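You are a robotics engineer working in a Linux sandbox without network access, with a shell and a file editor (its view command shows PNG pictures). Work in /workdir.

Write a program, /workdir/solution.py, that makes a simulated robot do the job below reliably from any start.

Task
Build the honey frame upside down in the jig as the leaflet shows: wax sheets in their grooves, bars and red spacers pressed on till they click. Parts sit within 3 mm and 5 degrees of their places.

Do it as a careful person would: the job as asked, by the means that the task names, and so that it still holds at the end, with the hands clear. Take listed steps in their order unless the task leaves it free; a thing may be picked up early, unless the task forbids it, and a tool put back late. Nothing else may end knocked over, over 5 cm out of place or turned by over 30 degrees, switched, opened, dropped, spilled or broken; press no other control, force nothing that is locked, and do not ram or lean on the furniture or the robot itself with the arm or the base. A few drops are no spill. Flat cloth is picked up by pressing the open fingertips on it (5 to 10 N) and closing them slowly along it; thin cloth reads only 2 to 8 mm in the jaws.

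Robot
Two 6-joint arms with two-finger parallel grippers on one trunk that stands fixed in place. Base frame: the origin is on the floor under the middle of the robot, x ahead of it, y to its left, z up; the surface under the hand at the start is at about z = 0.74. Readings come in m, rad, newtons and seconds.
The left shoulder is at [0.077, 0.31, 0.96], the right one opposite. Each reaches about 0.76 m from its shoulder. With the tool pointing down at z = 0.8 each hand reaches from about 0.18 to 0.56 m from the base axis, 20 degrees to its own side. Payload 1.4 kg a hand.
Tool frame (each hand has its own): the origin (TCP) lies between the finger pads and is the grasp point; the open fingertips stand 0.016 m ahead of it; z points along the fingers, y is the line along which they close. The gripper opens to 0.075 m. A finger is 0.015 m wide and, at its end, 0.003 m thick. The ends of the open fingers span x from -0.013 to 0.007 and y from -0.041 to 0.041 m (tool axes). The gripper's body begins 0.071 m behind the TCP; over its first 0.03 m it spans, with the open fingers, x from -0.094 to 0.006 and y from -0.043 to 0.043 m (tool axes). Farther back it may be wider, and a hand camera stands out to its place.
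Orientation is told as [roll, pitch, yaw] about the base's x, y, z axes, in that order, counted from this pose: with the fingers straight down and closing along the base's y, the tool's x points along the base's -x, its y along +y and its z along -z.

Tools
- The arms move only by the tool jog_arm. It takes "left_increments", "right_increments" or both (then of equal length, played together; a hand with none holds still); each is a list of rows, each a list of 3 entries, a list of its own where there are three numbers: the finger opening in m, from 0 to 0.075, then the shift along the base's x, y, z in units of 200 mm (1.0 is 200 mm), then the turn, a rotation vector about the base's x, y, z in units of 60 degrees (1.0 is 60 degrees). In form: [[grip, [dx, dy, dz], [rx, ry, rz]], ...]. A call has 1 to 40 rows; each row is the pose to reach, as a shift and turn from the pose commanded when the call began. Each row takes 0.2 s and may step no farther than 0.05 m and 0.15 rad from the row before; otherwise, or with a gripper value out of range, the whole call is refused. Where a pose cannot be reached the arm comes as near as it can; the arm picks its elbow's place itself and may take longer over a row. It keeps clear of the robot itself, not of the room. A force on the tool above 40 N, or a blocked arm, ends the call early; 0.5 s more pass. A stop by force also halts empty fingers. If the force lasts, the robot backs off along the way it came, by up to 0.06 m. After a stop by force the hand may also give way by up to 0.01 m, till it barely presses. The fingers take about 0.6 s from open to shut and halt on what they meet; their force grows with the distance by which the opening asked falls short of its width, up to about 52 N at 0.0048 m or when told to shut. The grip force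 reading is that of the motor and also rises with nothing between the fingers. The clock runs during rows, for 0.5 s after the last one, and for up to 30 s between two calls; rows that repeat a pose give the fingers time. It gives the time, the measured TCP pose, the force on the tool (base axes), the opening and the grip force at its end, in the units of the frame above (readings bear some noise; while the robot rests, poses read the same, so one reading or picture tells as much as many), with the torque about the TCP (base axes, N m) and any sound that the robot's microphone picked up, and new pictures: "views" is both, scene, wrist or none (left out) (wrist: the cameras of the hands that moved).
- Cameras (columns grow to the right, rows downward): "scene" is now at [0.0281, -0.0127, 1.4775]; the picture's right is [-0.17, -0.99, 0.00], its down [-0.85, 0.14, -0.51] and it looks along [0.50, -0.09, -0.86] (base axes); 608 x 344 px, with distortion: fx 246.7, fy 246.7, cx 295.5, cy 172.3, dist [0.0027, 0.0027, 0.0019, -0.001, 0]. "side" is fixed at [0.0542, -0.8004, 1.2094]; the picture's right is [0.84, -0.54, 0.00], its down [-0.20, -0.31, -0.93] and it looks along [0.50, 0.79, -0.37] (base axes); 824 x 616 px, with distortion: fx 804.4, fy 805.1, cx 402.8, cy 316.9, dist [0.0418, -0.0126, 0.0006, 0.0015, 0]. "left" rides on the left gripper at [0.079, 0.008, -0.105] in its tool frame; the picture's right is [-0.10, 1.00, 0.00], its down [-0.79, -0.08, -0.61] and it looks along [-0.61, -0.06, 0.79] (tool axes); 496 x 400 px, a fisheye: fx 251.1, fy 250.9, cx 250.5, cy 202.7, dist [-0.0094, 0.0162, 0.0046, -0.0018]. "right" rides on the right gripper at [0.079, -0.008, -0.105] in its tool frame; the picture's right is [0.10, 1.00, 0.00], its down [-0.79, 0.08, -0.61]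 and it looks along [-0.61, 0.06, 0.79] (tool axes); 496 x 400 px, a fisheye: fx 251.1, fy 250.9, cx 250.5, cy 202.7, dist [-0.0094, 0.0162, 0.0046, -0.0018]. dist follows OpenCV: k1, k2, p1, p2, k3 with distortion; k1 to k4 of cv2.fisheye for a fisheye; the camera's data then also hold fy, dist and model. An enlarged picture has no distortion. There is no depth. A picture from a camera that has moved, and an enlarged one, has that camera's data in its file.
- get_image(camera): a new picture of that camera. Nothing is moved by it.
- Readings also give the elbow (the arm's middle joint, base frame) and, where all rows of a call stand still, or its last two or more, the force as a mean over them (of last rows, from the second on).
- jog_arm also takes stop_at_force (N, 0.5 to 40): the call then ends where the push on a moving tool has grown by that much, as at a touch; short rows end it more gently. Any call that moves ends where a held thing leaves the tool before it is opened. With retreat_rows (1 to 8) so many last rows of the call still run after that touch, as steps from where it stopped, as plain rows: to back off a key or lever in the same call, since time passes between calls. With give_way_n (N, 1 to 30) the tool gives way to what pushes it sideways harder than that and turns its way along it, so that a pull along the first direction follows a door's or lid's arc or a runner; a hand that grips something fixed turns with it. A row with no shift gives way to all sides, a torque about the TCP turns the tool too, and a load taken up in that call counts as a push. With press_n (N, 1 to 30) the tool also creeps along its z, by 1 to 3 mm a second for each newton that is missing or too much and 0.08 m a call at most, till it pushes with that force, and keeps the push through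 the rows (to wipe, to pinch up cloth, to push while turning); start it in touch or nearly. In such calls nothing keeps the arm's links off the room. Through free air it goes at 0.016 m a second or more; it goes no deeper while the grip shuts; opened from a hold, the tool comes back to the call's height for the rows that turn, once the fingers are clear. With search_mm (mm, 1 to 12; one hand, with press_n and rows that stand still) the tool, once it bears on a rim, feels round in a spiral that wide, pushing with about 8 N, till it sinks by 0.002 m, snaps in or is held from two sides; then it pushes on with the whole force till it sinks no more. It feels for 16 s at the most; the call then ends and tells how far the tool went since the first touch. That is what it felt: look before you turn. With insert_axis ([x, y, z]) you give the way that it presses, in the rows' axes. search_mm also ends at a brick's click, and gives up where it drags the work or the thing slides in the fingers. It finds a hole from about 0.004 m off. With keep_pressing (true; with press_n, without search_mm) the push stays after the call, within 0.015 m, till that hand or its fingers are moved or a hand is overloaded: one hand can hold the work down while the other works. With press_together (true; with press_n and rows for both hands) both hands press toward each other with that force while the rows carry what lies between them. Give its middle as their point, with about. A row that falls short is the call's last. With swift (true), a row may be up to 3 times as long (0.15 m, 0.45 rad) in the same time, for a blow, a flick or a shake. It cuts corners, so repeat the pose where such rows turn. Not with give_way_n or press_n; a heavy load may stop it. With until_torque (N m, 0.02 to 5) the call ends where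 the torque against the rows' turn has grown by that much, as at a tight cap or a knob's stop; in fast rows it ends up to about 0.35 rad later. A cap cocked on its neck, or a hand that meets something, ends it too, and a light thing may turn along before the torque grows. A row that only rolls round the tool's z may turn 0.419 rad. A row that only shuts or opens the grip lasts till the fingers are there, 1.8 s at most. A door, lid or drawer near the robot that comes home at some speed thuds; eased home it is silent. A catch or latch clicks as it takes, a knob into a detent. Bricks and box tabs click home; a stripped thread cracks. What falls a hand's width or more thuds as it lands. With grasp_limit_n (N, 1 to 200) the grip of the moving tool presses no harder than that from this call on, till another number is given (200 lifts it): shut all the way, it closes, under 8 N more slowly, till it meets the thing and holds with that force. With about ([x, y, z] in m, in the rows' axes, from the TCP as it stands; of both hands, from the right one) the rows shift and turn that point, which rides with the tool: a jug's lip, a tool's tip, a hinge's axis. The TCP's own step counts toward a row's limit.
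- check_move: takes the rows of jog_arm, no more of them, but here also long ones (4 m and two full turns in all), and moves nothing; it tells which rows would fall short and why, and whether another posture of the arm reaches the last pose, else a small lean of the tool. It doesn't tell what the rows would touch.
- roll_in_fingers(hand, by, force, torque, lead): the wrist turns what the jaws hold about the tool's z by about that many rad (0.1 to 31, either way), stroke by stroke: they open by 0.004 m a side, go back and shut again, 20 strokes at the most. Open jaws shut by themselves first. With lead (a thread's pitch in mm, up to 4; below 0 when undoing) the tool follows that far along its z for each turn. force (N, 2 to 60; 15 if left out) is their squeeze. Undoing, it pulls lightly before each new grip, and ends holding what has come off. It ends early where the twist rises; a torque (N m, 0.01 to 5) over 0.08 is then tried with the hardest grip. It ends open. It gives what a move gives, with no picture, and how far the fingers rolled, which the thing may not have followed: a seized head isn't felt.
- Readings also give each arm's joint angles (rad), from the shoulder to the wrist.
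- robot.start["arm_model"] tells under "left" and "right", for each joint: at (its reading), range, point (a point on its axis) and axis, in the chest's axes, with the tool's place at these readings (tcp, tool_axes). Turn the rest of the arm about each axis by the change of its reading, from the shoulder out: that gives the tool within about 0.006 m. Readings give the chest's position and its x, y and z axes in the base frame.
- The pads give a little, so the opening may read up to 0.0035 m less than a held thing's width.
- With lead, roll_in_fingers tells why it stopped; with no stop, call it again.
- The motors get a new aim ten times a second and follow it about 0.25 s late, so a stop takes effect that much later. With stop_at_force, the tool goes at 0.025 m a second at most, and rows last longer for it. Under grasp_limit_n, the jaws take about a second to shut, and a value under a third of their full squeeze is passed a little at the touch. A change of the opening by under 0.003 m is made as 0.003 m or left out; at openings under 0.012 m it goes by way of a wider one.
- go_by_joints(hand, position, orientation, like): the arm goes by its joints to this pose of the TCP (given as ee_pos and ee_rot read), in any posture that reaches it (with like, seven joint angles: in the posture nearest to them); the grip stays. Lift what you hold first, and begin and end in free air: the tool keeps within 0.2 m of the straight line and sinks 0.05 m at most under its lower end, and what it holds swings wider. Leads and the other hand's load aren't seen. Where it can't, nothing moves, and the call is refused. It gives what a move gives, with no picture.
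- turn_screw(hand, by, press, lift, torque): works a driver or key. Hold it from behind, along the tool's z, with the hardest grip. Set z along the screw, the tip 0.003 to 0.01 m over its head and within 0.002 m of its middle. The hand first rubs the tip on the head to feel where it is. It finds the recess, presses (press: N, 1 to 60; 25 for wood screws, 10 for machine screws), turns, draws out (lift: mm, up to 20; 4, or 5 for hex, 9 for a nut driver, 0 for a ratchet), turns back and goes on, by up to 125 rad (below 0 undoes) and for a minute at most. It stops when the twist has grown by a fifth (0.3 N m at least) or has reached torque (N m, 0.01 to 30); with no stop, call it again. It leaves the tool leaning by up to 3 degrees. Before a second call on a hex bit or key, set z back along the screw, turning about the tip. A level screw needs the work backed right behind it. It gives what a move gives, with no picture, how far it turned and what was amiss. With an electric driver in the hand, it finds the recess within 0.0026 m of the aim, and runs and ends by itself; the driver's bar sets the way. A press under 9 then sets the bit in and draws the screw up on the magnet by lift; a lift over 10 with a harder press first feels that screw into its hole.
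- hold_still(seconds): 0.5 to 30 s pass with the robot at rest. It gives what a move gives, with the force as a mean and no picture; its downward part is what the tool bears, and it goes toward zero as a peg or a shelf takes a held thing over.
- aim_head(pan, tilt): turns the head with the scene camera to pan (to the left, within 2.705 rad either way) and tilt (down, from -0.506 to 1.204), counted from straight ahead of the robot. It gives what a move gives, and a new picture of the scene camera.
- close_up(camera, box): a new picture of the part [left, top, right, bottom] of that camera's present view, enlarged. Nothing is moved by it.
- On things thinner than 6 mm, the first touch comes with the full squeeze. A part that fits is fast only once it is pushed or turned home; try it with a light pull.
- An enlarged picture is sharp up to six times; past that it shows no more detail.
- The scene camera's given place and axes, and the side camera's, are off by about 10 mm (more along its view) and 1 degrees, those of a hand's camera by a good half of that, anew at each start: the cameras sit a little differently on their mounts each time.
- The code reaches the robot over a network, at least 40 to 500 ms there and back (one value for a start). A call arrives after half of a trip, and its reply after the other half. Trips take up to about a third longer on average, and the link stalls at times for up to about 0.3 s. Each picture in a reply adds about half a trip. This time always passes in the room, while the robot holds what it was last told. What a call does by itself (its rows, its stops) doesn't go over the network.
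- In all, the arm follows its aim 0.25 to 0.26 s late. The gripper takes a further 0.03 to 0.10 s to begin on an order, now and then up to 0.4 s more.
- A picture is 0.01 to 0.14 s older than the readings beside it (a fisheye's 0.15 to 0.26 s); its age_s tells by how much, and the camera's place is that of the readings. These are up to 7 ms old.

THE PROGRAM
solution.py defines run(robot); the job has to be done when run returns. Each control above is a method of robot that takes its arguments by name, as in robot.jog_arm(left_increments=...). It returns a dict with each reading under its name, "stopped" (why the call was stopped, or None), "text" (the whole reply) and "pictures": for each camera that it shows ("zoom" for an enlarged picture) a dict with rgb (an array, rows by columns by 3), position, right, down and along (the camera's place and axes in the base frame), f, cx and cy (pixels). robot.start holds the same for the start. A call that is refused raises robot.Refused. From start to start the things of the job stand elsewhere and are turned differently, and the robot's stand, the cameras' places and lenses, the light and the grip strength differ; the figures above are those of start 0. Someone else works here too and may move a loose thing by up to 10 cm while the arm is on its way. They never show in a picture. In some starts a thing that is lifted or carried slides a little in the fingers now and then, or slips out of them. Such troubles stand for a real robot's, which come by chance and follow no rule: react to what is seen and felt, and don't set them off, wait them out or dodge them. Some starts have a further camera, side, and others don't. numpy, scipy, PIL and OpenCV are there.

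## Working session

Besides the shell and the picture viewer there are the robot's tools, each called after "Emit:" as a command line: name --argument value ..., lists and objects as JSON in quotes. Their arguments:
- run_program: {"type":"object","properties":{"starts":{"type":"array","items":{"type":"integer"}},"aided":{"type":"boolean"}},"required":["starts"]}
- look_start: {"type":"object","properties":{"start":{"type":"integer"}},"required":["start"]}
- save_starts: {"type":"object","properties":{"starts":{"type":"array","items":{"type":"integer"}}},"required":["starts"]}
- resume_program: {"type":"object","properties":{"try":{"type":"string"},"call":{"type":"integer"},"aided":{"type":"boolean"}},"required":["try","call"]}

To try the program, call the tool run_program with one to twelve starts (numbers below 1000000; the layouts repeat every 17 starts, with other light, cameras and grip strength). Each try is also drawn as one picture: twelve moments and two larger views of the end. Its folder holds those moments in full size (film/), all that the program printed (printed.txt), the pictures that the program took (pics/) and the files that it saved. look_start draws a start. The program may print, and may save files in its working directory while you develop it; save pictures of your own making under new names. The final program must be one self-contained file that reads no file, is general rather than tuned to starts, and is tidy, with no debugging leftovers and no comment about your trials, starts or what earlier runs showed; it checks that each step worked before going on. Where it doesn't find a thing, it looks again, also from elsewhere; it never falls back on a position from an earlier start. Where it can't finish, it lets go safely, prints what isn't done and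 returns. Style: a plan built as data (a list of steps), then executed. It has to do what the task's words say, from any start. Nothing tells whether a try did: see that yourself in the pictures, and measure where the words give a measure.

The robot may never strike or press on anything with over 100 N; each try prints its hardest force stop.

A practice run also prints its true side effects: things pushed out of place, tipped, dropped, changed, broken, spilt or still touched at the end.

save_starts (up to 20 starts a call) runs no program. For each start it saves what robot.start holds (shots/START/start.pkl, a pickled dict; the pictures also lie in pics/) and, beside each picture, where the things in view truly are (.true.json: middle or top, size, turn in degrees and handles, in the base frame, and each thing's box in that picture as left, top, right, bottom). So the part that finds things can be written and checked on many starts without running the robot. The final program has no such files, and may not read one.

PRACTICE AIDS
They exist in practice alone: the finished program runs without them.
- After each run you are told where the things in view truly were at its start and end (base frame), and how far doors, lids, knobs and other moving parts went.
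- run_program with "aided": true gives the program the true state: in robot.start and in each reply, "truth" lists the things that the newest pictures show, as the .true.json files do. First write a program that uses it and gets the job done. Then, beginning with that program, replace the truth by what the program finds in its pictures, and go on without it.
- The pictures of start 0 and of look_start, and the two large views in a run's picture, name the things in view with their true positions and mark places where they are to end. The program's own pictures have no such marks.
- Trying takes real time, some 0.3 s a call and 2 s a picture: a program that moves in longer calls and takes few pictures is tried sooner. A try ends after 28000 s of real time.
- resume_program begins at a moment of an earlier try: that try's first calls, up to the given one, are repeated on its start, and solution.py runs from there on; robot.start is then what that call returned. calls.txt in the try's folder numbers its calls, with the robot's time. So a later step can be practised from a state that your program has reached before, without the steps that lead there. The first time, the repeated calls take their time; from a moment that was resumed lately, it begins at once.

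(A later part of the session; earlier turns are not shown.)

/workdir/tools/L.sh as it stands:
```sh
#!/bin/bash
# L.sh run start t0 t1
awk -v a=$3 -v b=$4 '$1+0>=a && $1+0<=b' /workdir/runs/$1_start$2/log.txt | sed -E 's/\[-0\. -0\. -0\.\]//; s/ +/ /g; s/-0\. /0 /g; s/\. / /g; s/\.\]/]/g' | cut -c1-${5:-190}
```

```bash
cd /workdir; cat src/f_arm.py
```

```text
# ---------------------------------------------------------------- cameras and arms

class Trouble(Exception):
    """Something did not go as planned."""


class Blocked(Trouble):
    """A move was ended early."""


def heard(reply, *sounds):
    """How often these sounds were heard in a call."""
    return sum(line.count(sound) for line in reply["text"].splitlines() if line.startswith("heard") for sound in sounds)


class Sighted:
    """A camera whose true pose follows from errors that are learnt from its pictures."""

    def __init__(self, robot, name, sizes):
        self.robot, self.name = robot, name
        self.errors, self.cover = np.zeros(len(sizes)), np.diag(sizes ** 2)
        self.whole = View(robot.start["pictures"][name])
        self.lens = np.eye(4)

    def mount(self, errors):
        raise NotImplementedError

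    def carried(self):
        return []

    def eye(self):
        return self.mount(self.errors) @ self.lens

    def close_up(self, spot, span):
        """An enlarged picture of all within span of spot, or None if spot is out of view."""
        self.whole.T = self.eye()
        (uv,), (inside,) = self.whole.project(spot)
        if not inside:
            return None
        half = np.clip(span / np.linalg.norm(spot - self.whole.T[:3, 3]) * self.whole.f[0], 30, 170)
        uv = np.clip(uv, half, self.whole.size - half)
        return self.enlarged(np.r_[uv - half, uv + half])

    def enlarged(self, frame):
        reply = self.robot.close_up(camera=self.name, box=[round(float(v), 1) for v in frame])
        return View(reply["pictures"]["zoom"], self.eye())

    def slopes(self):
        T = self.mount(self.errors)
        return np.array([gap(T, self.mount(self.errors + e)) for e in np.eye(len(self.errors)) * 1e-5]).T * 1e5

    def freedom(self, views, mm=0.3):
        """How the camera may be off, if it has strayed by some mm since it was last fitted."""
        B, cover = self.slopes(), self.cover.copy()
        cover[-6:, -6:] += np.diag(doubt(mm, 0.14 * mm) ** 2)
        freedom = Freedom(views + self.carried(), self.mount(self.errors)[:3, 3], np.linalg.cholesky(B @ cover @ B.T))
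        freedom.cover = cover
        return freedom

    def learn(self, freedom):
        """Takes over the pose that a fit has found."""
        B, before = self.slopes(), freedom.basis @ freedom.basis.T
        gain = freedom.cover @ B.T @ np.linalg.inv(before)
        found = freedom.motion @ self.mount(self.errors)
        for _ in range(3):
            self.errors = self.errors + gain @ gap(self.mount(self.errors), found)
        self.cover = freedom.cover - 0.97 * gain @ (before - freedom.spread) @ gain.T


class Head(Sighted):
    def __init__(self, robot):
        super().__init__(robot, "scene", doubt(11, 1.1))

    def aim(self, pan, tilt):
        reply = self.robot.aim_head(pan=pan, tilt=tilt)
        self.whole = View(reply["pictures"]["scene"])
        return reply

    def mount(self, errors):
        return self.whole.told @ screw(errors, np.zeros(3))


ARM_ERRORS = np.r_[vec(1, 1, 1, 3.2, 2.2, 3.5) * DEG,         # of the joints' zeros
                   doubt((16, 12, 2), (0.2, 0.2, 1.2)),       # of the shoulder's place beside the jig
                   doubt(1, 0.4),                             # of the gripper on the wrist
                   doubt(1.5, 0.25)]                          # of the present posture alone
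FRICTION = vec(3.5, 14, 6, 4, 6.5, 6) * 1e-3
TREMOR = vec(11, 26, 17, 16, 16, 16) * 1e-3
WIDE_OPEN = 0.075
PAD = 0.01    # how far ahead of the tool's origin a part is gripped


class Arm(Sighted):
    """One arm. Joint angles are meant as the motors read them, poses as they truly are."""

    def __init__(self, robot, name, side):
        super().__init__(robot, name, ARM_ERRORS)
        self.side = side
        self.fingers = {k: Body("finger", FINGERS[k]) for k in BOTH}
        self.palm = Body("palm", PALM)
        self.links = [Body("link", pieces) for pieces in LINKS]
        self.held, self.clasp, self.clicks, self.leaning = None, 0.0, 0, False
        self.grip = self.first_grip = None    # the held part's pose in the tool's frame, now and as it was taken up
        self.q = self.aim = joints_for(side, self.told(robot.start))
        self.strain = np.zeros(6)             # how far the aim leads the joints in order to push
        self.sag = np.zeros(6)                # and how far to make up for their weight
        self.lens = inverse(self.told(robot.start)) @ self.whole.told
        self.read(robot.start)
        self.opening = min(self.width, WIDE_OPEN)

    def told(self, reply):
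        turned = Rotation.from_euler("xyz", reply[self.name + "_ee_rot"]).as_matrix()
        return pose(reply[self.name + "_ee_pos"], turned @ DOWN)

    def read(self, reply):
        q = joints_for(self.side, self.told(reply))
        kept = np.r_[np.ones(18), np.full(6, np.exp(-np.linalg.norm(q - self.q) / 0.8))]
        self.errors = self.errors * kept
        self.cover = self.cover * np.outer(kept, kept) + np.diag((1 - kept ** 2) * ARM_ERRORS ** 2)
        self.reply, self.q, self.width = reply, q, reply[self.name + "_gripper_width"]
        self.clicks += heard(reply, "snap", "click") - heard(reply, "pop")
        self.arrange()

    def tool(self, q, errors=None):
        errors = self.errors if errors is None else errors
        shoulder, wrist = self.ends(errors)
        return shoulder @ chain(self.side, q + errors[:6])[0] @ wrist

    def ends(self, errors):
        return screw(errors[6:12], vec(0.06, 0.3 * self.side, 0.96)), screw(errors[12:18] + errors[18:], np.zeros(3))

    def joints(self, T):
        shoulder, wrist = self.ends(self.errors)
        return joints_for(self.side, inverse(shoulder) @ T @ inverse(wrist)) - self.errors[:6]

    def slack(self, T):
        """How far the joints stay from their ends at tool poses, both as they read and as they truly are."""
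        return np.minimum(slack(self.joints(T)), slack(joints_for(self.side, T)))

    def placed_links(self, q):
        return self.ends(self.errors)[0] @ link_poses(self.side, q + self.errors[:6])

    def mount(self, errors):
        return self.tool(self.q, errors)

    def carried(self):
        return [*self.fingers.values(), self.palm] + [self.held] * (self.held is not None)

    def learn(self, freedom):
        super().learn(freedom)
        if self.held:
            self.grip = inverse(self.tool(self.q)) @ self.held.T
        self.arrange()

    def arrange(self):
        """Puts the models of the hand, the links and what is held where the arm now is."""
        self.T = self.palm.T = self.tool(self.q)
        for k, finger in self.fingers.items():
            finger.T = self.T @ pose(Y * k * self.width / 2)
        for link, T in zip(self.links, self.placed_links(self.q)):
            link.T = T
        if self.held:
            self.held.T = self.T @ self.grip

    def clearance(self, room, q, opening=None, laden=False, enough=0.04, grace=0.0):
        """How far the arm stays from the room and from its own shoulder; if laden, with what it holds."""
        T, links = self.tool(q), link_balls(self.placed_links(q))
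        hand = hand_balls(T, max(self.width, self.opening) if opening is None else opening, grace)
        least = min(room.clearance(hand, enough), room.clearance(links[4:], enough), apart(hand, links[:5]))
        if laden and self.held:
            load = self.held.balls(T @ self.grip)
            least = min(least, room.clearance(load, enough), apart(load, links))
        return least

    def bulk(self, q):
        return np.vstack([hand_balls(self.tool(q), self.width), link_balls(self.placed_links(q))])

    def holding(self):
        return self.opening == 0 and self.width > max(0.5 * MM, self.clasp - 6 * MM)

    def purchase(self):
        """How deep the fingertips reach into the outline of what they hold."""
        points, (low, high) = apply(inverse(self.grip), FINGER_POINTS * (1, 0, 1)), self.held.bounds
        return np.minimum(points - low, high - points)[:, np.abs(self.grip[1, :3]) < 0.7].min(1).max()

    def miss(self, T, height=0.3):
        """How far the hand, or the foot of what it holds, is from where it would be at pose T; height counts less."""
        points = apply(self.grip, self.held.feet) if self.held else np.zeros((1, 3))
        return np.linalg.norm((apply(self.T, points) - apply(T, points)) * (1, 1, height), axis=1).max()

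    def send(self, aims, **options):
        """Plays joint aims, one a row."""
        aims = list(np.clip(aims, *LIMITS.T))
        while aims:
            start, aim, rows, last = chain(self.side, self.aim)[0], self.aim, [], np.zeros(6)
            while aims and len(rows) < 40 and np.linalg.norm(last[3:]) < 2:
                step = gap(start, chain(self.side, aims[0])[0])
                if np.linalg.norm((step - last)[:3]) > 0.048 or np.linalg.norm((step - last)[3:]) > 0.145:
                    aims.insert(0, (aim + aims[0]) / 2)
                    continue
                rows.append([float(self.opening), (step[:3] / 0.2).tolist(), (step[3:] / (60 * DEG)).tolist()])
                aim, last = aims.pop(0), step
            reply = self.robot.jog_arm(**{self.name + "_increments": rows}, **options)
            self.aim = aim
            self.read(reply)
            if reply["stopped"] or "out of reach" in reply["text"]:
                self.aim_here()
                raise Blocked(f"the {self.name} arm was stopped: {reply['stopped'] or 'out of reach'}")
            leant, self.leaning = self.leaning, "leant on" in reply["text"]
            if self.leaning and not leant:
                raise Blocked(f"the {self.name} arm has met something")

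    def aim_here(self):
        """Has the motors aim at where the arm is, so that their aim is known."""
        self.aim, self.strain, self.sag = self.q, np.zeros(6), np.zeros(6)
        position, angles, like = (list(self.reply[self.name + key]) for key in ("_ee_pos", "_ee_rot", "_joint angles"))
        with contextlib.suppress(self.robot.Refused):
            self.read(self.robot.go_by_joints(hand=self.name, position=position, orientation=angles, like=like))

    def set_opening(self, opening, **options):
        self.opening = opening
        self.send([self.aim] * 3, **options)

    def travel(self, postures):
        """Goes through free air by way of the postures, and halts for a moment in each."""
        aims, start, self.strain, self.sag = [], self.aim, np.zeros(6), 0.6 * self.sag
        for end in postures:
            count = int(np.linalg.norm((end - start) * (1.6, 1.6, 1.3, 1, 1, 1)) / (0.07 if self.held else 0.1)) + 2
            lead = self.sag + FRICTION * np.tanh((end - start) / 0.03)
            shares = 0.5 - 0.5 * np.cos(np.pi * np.minimum(np.arange(1, count + 2) / count, 1))
            aims += [start + (end - start) * share + lead for share in shares]
            start = end
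        self.send(aims)

    @staticmethod
    def swing(T):
        """How far the joints swing in a tremor at pose T; just above the table they make up for each other."""
        return TREMOR * (1, 1, -1, -1, 1, 1) if min(T[2, 3] - TABLE_Z, camera_height(T)) < 0.026 else TREMOR

    def steady(self, T, tolerance=1.2 * MM, tries=3, height=0.3):
        """Comes to rest at a near pose; a fading tremor frees the joints from their friction."""
        q, self.strain = self.joints(T), np.zeros(6)
        for _ in range(tries):
            self.send([q + self.sag + self.swing(T) * (-1) ** k * max(1 - k / 14, 0) for k in range(15)])
            self.sag = np.clip(self.sag + 0.6 * (q - self.q), -TREMOR, TREMOR)
            if self.miss(T, height) < tolerance:
                break
        if self.miss(T, height) > tolerance + 2.5 * MM:
            self.aim_here()

    def withdraw(self, shift):
        """Moves straight off by at least that shift; where the arm falls short, it aims farther."""
        goal = aim = shifted(self.T, shift)
        for _ in range(3):
            self.slide(aim, 0.025, tremor=0.6, linger=3, anyhow=True)
            aim = shifted(aim, (goal - self.T)[:3, 3])
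            if (goal - self.T)[:3, 3] @ unit(shift) < 5 * MM or self.slack(aim) < 0:
                break

    def might(self, q, point, way=-Z):
        """The hardest that the arm can push at a point in posture q, as a multiple of way."""
        return LEAD / softness(self.side, q + self.errors[:6], point, way)

    def slant(self, point):
        """The way, a little off straight down, in which the arm can now push hardest at a point."""
        ways = [turn(Z * angle * DEG) @ X * 0.2 - Z for angle in range(0, 360, 20)]
        return max(ways, key=lambda way: self.might(self.q, point, way))

    def slide(self, T, speed=0.02, tremor=0.0, force=(0, 0, 0), point=None, linger=2, anyhow=False):
        """Goes in a straight line and adds a force at point, which the soft joints make by aiming beyond it."""
        way = gap(self.T, T)
        count = int(max(np.linalg.norm(way[:3]), 0.15 * np.linalg.norm(way[3:])) / (0.2 * speed)) + 2
        poses = np.array([between(self.T, T, k / count) for k in range(count + 1)])
        path, slacks = self.joints(poses), self.slack(poses)
        if slacks.min() < min(slacks[0], 0) - 0.03 and not anyhow:
            raise Trouble(f"the {self.name} arm cannot go straight there")
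        torques = jacobian(self.side, path[-1] + self.errors[:6], point)[:3].T @ force
        before, self.strain = self.strain, torques / STIFFNESS
        linger += int(np.abs(self.strain - before).max() / 0.03)
        drag = FRICTION * np.tanh(np.diff(path, axis=0) * count / 0.008) * (1 - 0.5 * min(tremor, 1))
        aims = np.pad(path[1:] + drag + self.sag, ((0, linger), (0, 0)), mode="edge")
        left = np.arange(len(aims))[::-1, None]
        aims += self.strain + (before - self.strain) * np.maximum(left - 2, 0) / max(len(aims) - 2, 1)
        self.send(aims + tremor * self.swing(T) * (-1) ** left * np.minimum(left / 3, 1))
```

```bash
cd /workdir; grep -n "heard" runs/059_start226/log.txt; ls runs/059_start226 | tr '\n' ' '; tools/L.sh 059 226 870 941
```

```text
109: 297.0    >> heard: snap
151: 405.9    >> heard: snap
197: 522.8    >> heard: snap
341: 898.9    >> heard: pop
344: 909.5    >> heard: snap
358: 961.2    >> heard: snap
calls.txt film film.png log.txt pics printed.txt setback1035.pkl solution.py v001.jpg v002.jpg v002.pkl v003.jpg v003.pkl v004.jpg v004.pkl v005.jpg v005.pkl v006.jpg v006.pkl v007.jpg v007.pkl v008.jpg v008.pkl v009.jpg v009.pkl v010.jpg v010.pkl v011.jpg v011.pkl v012.jpg v012.pkl v013.jpg v013.pkl v014.jpg v014.pkl v015.jpg v015.pkl v016.jpg v016.pkl v017.jpg v017.pkl v018.jpg v018.pkl v019.jpg v019.pkl v020.jpg v020.pkl v021.jpg v021.pkl v022.jpg v022.pkl v023.jpg v023.pkl v024.jpg v024.pkl v025.jpg v025.pkl v026.jpg v026.pkl v027.jpg v027.pkl v028.jpg v028.pkl v029.jpg v029.pkl v030.jpg v030.pkl v031.jpg v031.pkl v032.jpg v032.pkl v033.jpg v033.pkl v034.jpg v034.pkl v035.jpg v035.pkl v036.jpg v036.pkl v037.jpg v037.pkl v038.jpg v038.pkl v039.jpg v039.pkl v040.jpg v040.pkl v041.jpg v041.pkl v042.jpg v042.pkl v043.jpg v043.pkl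 v044.jpg v044.pkl v045.jpg v045.pkl v046.jpg v046.pkl v047.jpg v047.pkl v048.jpg v048.pkl v049.jpg v049.pkl v050.jpg v050.pkl v051.jpg v051.pkl v052.jpg v052.pkl v053.jpg v053.pkl v054.jpg v054.pkl v055.jpg v055.pkl v056.jpg v056.pkl v057.jpg v057.pkl v058.jpg v058.pkl v059.jpg v059.pkl v060.jpg v060.pkl v061.jpg v061.pkl v062.jpg v062.pkl v063.jpg v063.pkl v064.jpg v064.pkl v065.jpg v065.pkl v066.jpg v066.pkl v067.jpg v067.pkl v068.jpg v068.pkl v069.jpg v069.pkl  873.7 slide l [1.4 0.3 -0.6 0 -0.1 0.3] miss2.8 w9.2 F[-3 0.6 -0.8]
 879.4 travel l 2 [-0.24 0.5 -0.26 -0.43 -0.51 -1.28] [1 11 -15 7 1 2] w8.6 F[3.9 0.6 1.8]
 887.3 travel r 1 [1.25 0.65 0.01 -0.71 -1.28 -0.27] [0 6 -15 6 7 -13] w15.2 F[0.7 1 1.2]
 887.3 v056 r:0.42/17 d0.8 r:0.00/0 d0.8 r:0.84/16 d0.8 l:0.67/25 d1.9 l:0.84/153 d1.9 s:0.74/161 d0.6 s:0.78/245 d0.6 | bottom bar 0.35 0.47/168 [-2.5 5.1 170.7 9.7 4.1 -0.5] mv27.2 f30 t6.
 898.9 >> heard: pop
 898.9 slide l [-0.9 0.7 -2.4 0.3 0.2 -0.1] miss2.0 w8.6 F[0.9 -2 -0.7]
 898.9 v057 r:0.47/58 d2.0 r:0.73/28 d2.0 r:0.85/30 d2.0 l:0.71/33 d1.2 l:0.81/143 d1.2 s:0.55/197 d0.9 s:0.72/287 d0.9 | bottom bar 0.63 0.73/166 [4.5 -0.1 169.4 0 -1.5 1.7] mv6.3 f15 t3.8 
 909.5 >> heard: snap
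 917.1 steady l [0.7 0.6 -0.6 0.1 0 0.2] miss1.6 w8.6 F[3.5 0.6 0.9] sag [0 -3 -2 0 -3 1] 18s
 917.1 v058 r:0.65/71 d1.4 r:0.73/44 d1.4 r:0.80/32 d1.4 l:0.87/39 d0.8 l:0.77/150 d0.8 s:0.69/192 d0.6 s:0.74/299 d0.6 | bottom bar 0.76 0.79/162 [1.3 1.3 164.4 -0.2 -0.1 0.1] mv0.7 f5 t1.4
 932.8 steady l [-1 1.1 -0.7 0 0.3 0.1] miss1.7 w8.6 F[-3.3 0.5 -2.4] sag [-1 -4 -4 0 -2 -0] 16s
 935.2 part [-0.2 -0.3 158.9 0.1 -0.1 -0.1] w8.6 F[1.4 -0.3 1.2]
 937.6 part [0.8 -0.1 153.8 0.1 -0.1 -0.1] w8.6 F[1.8 -0.2 0.7]
 940.0 part [-0.7 -0.8 150.3 0 0.1 -0.1] w8.6 F[-1.9 -0.1 -0.5]
 940.0 == put done purchase 0.3 
```

View /workdir/runs/059_start226/v059.jpg

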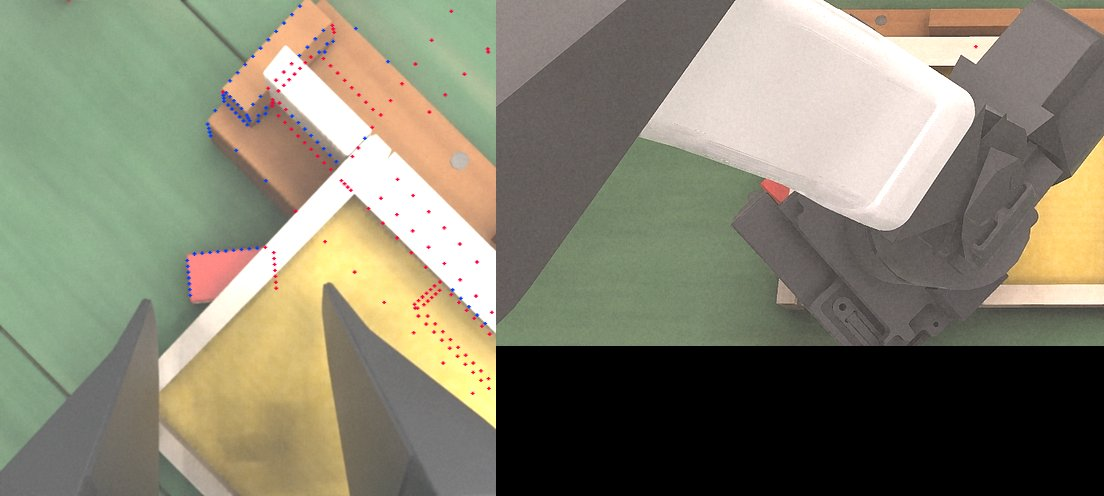

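View /workdir/runs/059_start226/film.png

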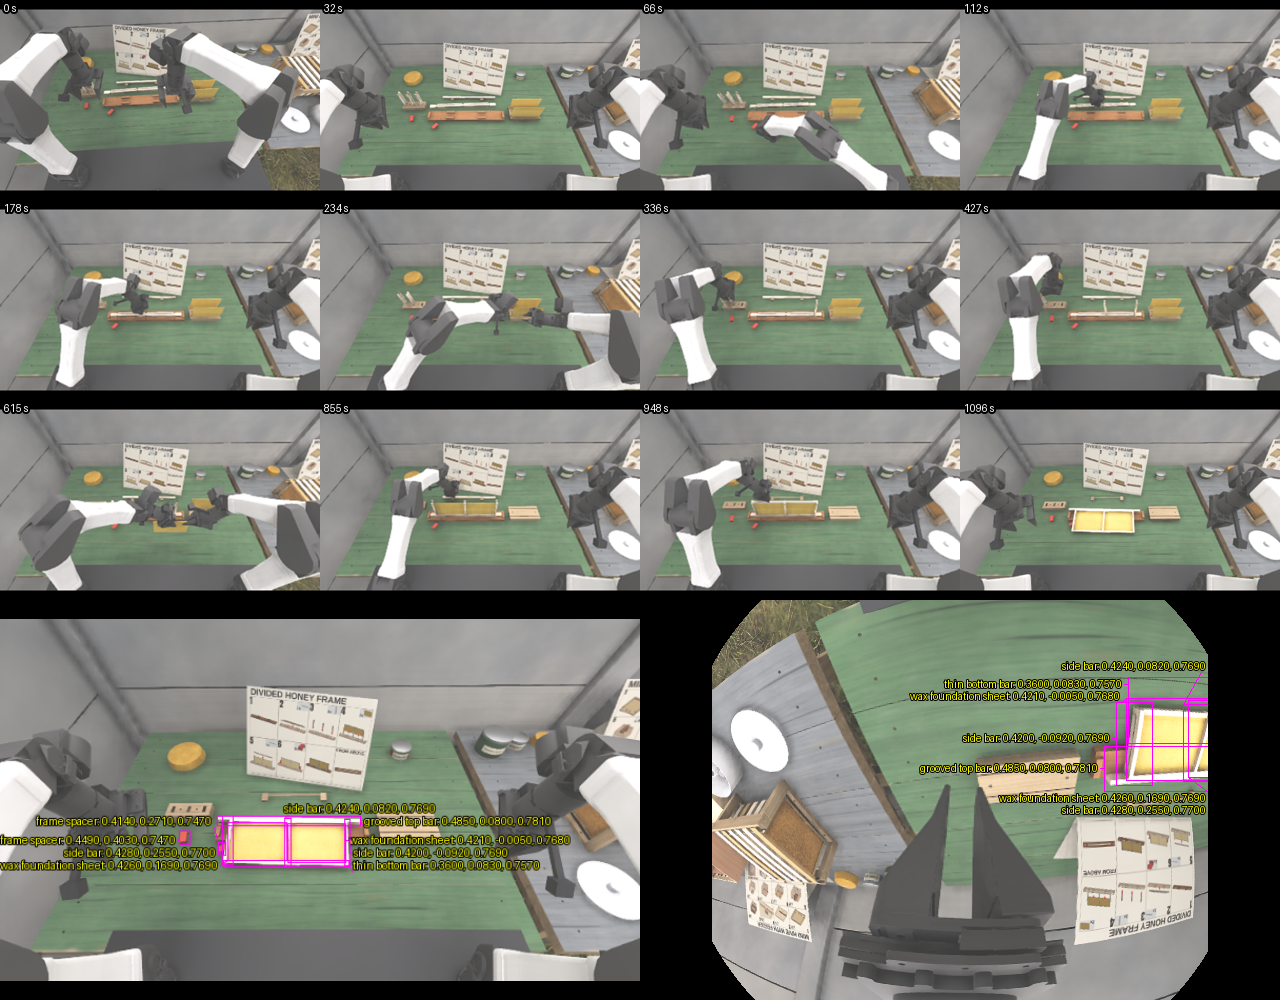

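```bash
cd /workdir; tools/L.sh 059 226 800 872 230; ls runs/059_start226/film; grep -n "" runs/059_start226/calls.txt | awk -F: '$1>300' | cut -c1-150 | tail -110 | head -70
```

```text
 802.7 part [-0.5 -87.9 88.4 -0.4 0.2 0.1] w1.2 F[0.9 -0.4 0.7]
 802.7 v049 l:0.73/285 d0.3 r:0.73/107 d0.9 s:0.83/195 d0.2 | wax sheet 0.84 0.92/42 [-0.8 -87.3 88.3 -0.6 0.1 0.1] mv0.6 f5 t0.9
 808.1 part [-1.1 -87.3 65.2 0 0.3 -0.1] w1.2 F[-0.8 -0.2 -0.2]
 808.1 v050 l:0.72/290 d0.7 r:0.83/52 d0.8 s:0.84/185 d0.2 | wax sheet 0.81 0.91/33 [-0.7 -87.7 65.5 -0.2 0.4 -0.2] mv0.7 f5 t0.9
 813.5 part [-0.3 -86.7 44.6 0 0 0 ] w1.2 F[-0.3 -0.1 0.2]
 813.5 v051 l:0.64/266 d0.5 r:0.83/52 d1.1 s:0.81/172 d0.9 | wax sheet 0.71 0.82/28 [-0.4 -87.8 44.7 -0.2 -0.1 -0.2] mv1.1 f5 t0.8
 817.9 part [-0.5 -87.1 38 -0.1 0.3 0.1] w1.2 F[-1.7 0.1 -0.5]
 820.3 part [-0.9 -86.2 32.3 -0.1 0.2 0.1] w1.2 F[1.8 1 0.5]
 820.3 == put done purchase 35.9 
 821.9 jaws r 15 w15.2 F[0.1 -0.3 -0.1] 0.1
 825.7 slide r [1.1 0.9 4.4 0.3 -0.3 0.2] miss1.9 w15.2 F[2.4 0.7 0.8]
 825.7 == let_go done 
 825.7 v052 l:0.63/244 d0.6 r:0.74/100 d1.5 s:0.76/181 d0.7 | wax sheet 0.70 0.77/40 [-0.2 -87.1 31.9 -0.2 -0.2 0 ] mv0.3 f5 t0.7
 825.7 PRINT done: slide the right wax sheet into its grooves
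 825.7 ##### bottom bar SEAT [0 0 150 0 0 0] l0.90@[0,85,4] w10 t32 k12 t1.9
 825.7 off r start [0 0 10] 20 29
 831.8 slide r [-0.1 0.8 3 0 0 0 ] miss1.2 w15.2 F[5 0.9 0.8]
 837.7 travel r 1 [-0.32 -0.25 0.34 -0.34 0 0 ] [4 -7 -3 -2 -1 -5] w15.2 F[1.9 0.8 1.5]
 838.7 aim_here r [1 0 1 -1 2 1]
 838.7 off l goal [0 0 10] 20 29
 849.0 travel l 2 [-0.2 0.98 -0.48 -0.88 -0.47 -1.35] [-3 -5 11 -11 10 8] w32.0 F[-3.4 0.6 0.9]
 849.0 v053 l:0.94/48 d1.9 l:0.83/157 d1.9 s:0.76/204 d1.7 s:0.72/210 d1.7 | bottom bar 0.84 0.87/166 [144 -12.7 10.5 0 -1 -0.9] mv0.3 f4 t0.6
 855.2 steady l [-0.8 0.5 -1.4 0.1 0.2 -0.1] miss1.1 w32.0 F[0.5 0.3 -0.4] sag [0 -1 -1 -1 0 1] 6s
 855.2 v054 l:0.93/52 d1.9 l:0.85/138 d1.9 s:0.76/204 d0.3 s:0.72/209 d0.3 | bottom bar 0.86 0.88/152 [144 -12.7 10.5 0 -1 -0.9] mv0.1 f4 t0.6
 860.1 slide l [1 -1.3 4 -0.2 -0.2 0.1] miss2.0 w32.0 F[-2.8 1.4 1.4]
 864.0 steady l [-1.2 -0.7 -0.1 0 0.3 -0.1] miss1.4 w32.0 F[0 0.5 -0.5] sag [1 -1 0 -4 0 1] 4s
 866.2 jaws l 0 w9.2 F[-1.9 0.4 0.1] 38.6
 866.2 == grasp done 
 868.8 slide l [0.3 1.4 -2 0.2 0.1 0.1] miss1.8 w9.2 F[-5.3 0.1 -0.1]
 868.8 v055 l:0.77/6 d1.5 l:0.89/117 d1.5 s:0.76/198 d0.2 s:0.80/206 d0.2 | bottom bar 0.88 0.91/141 [143.8 -11.9 28.9 0.1 -13.8 -1 ] mv1.6 f4 t0.5
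 868.8 == lift done purchase 3.5 
 868.8 off l goal [0 0 20] 17 37
 868.8 off l start [0 0 20] 17 35
00_0s.png
01_32s.png
02_66s.png
03_112s.png
04_178s.png
05_234s.png
06_336s.png
07_427s.png
08_615s.png
09_855s.png
10_948s.png
11_1096s.png
364:364 831.8 s jog_arm
365:365 837.7 s jog_arm
366:366 838.7 s go_by_joints
367:367 847.8 s jog_arm
368:368 849.0 s jog_arm
369:369 849.2 s close_up
370:370 849.7 s close_up
371:371 850.1 s close_up
372:372 850.5 s close_up
373:373 855.2 s jog_arm
374:374 855.5 s close_up
375:375 855.9 s close_up
376:376 856.4 s close_up
377:377 856.8 s close_up
378:378 860.1 s jog_arm
379:379 864.0 s jog_arm
380:380 866.2 s jog_arm
381:381 868.8 s jog_arm
382:382 869.1 s close_up
383:383 869.5 s close_up
384:384 870.0 s close_up
385:385 870.3 s close_up
386:386 873.7 s jog_arm
387:387 879.4 s jog_arm
388:388 887.3 s jog_arm
389:389 887.6 s close_up
390:390 888.0 s close_up
391:391 888.4 s close_up
392:392 888.8 s close_up
393:393 889.3 s close_up
394:394 889.7 s close_up
395:395 890.1 s close_up
396:396 898.9 s jog_arm
397:397 899.2 s close_up
398:398 899.6 s close_up
399:399 900.0 s close_up
400:400 900.4 s close_up
401:401 900.9 s close_up
402:402 901.3 s close_up
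403:403 901.7 s close_up
404:404 909.5 s jog_arm
405:405 913.3 s jog_arm
406:406 917.1 s jog_arm
407:407 917.4 s close_up
408:408 917.8 s close_up
409:409 918.2 s close_up
410:410 918.6 s close_up
411:411 919.1 s close_up
412:412 919.5 s close_up
413:413 919.9 s close_up
414:414 925.2 s jog_arm
415:415 929.0 s jog_arm
416:416 932.8 s jog_arm
417:417 935.2 s jog_arm
418:418 937.6 s jog_arm
419:419 940.0 s jog_arm
420:420 947.9 s jog_arm
421:421 948.9 s go_by_joints
422:422 950.9 s jog_arm
423:423 953.1 s jog_arm
424:424 955.3 s jog_arm
425:425 957.7 s jog_arm
426:426 961.2 s jog_arm
427:427 962.2 s go_by_joints
428:428 971.0 s jog_arm
429:429 977.4 s jog_arm
430:430 979.4 s jog_arm
431:431 981.0 s jog_arm
432:432 983.6 s jog_arm
433:433 987.3 s jog_arm
```

View /workdir/runs/059_start226/v056.jpg

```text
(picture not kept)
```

View /workdir/runs/059_start226/v058.jpg

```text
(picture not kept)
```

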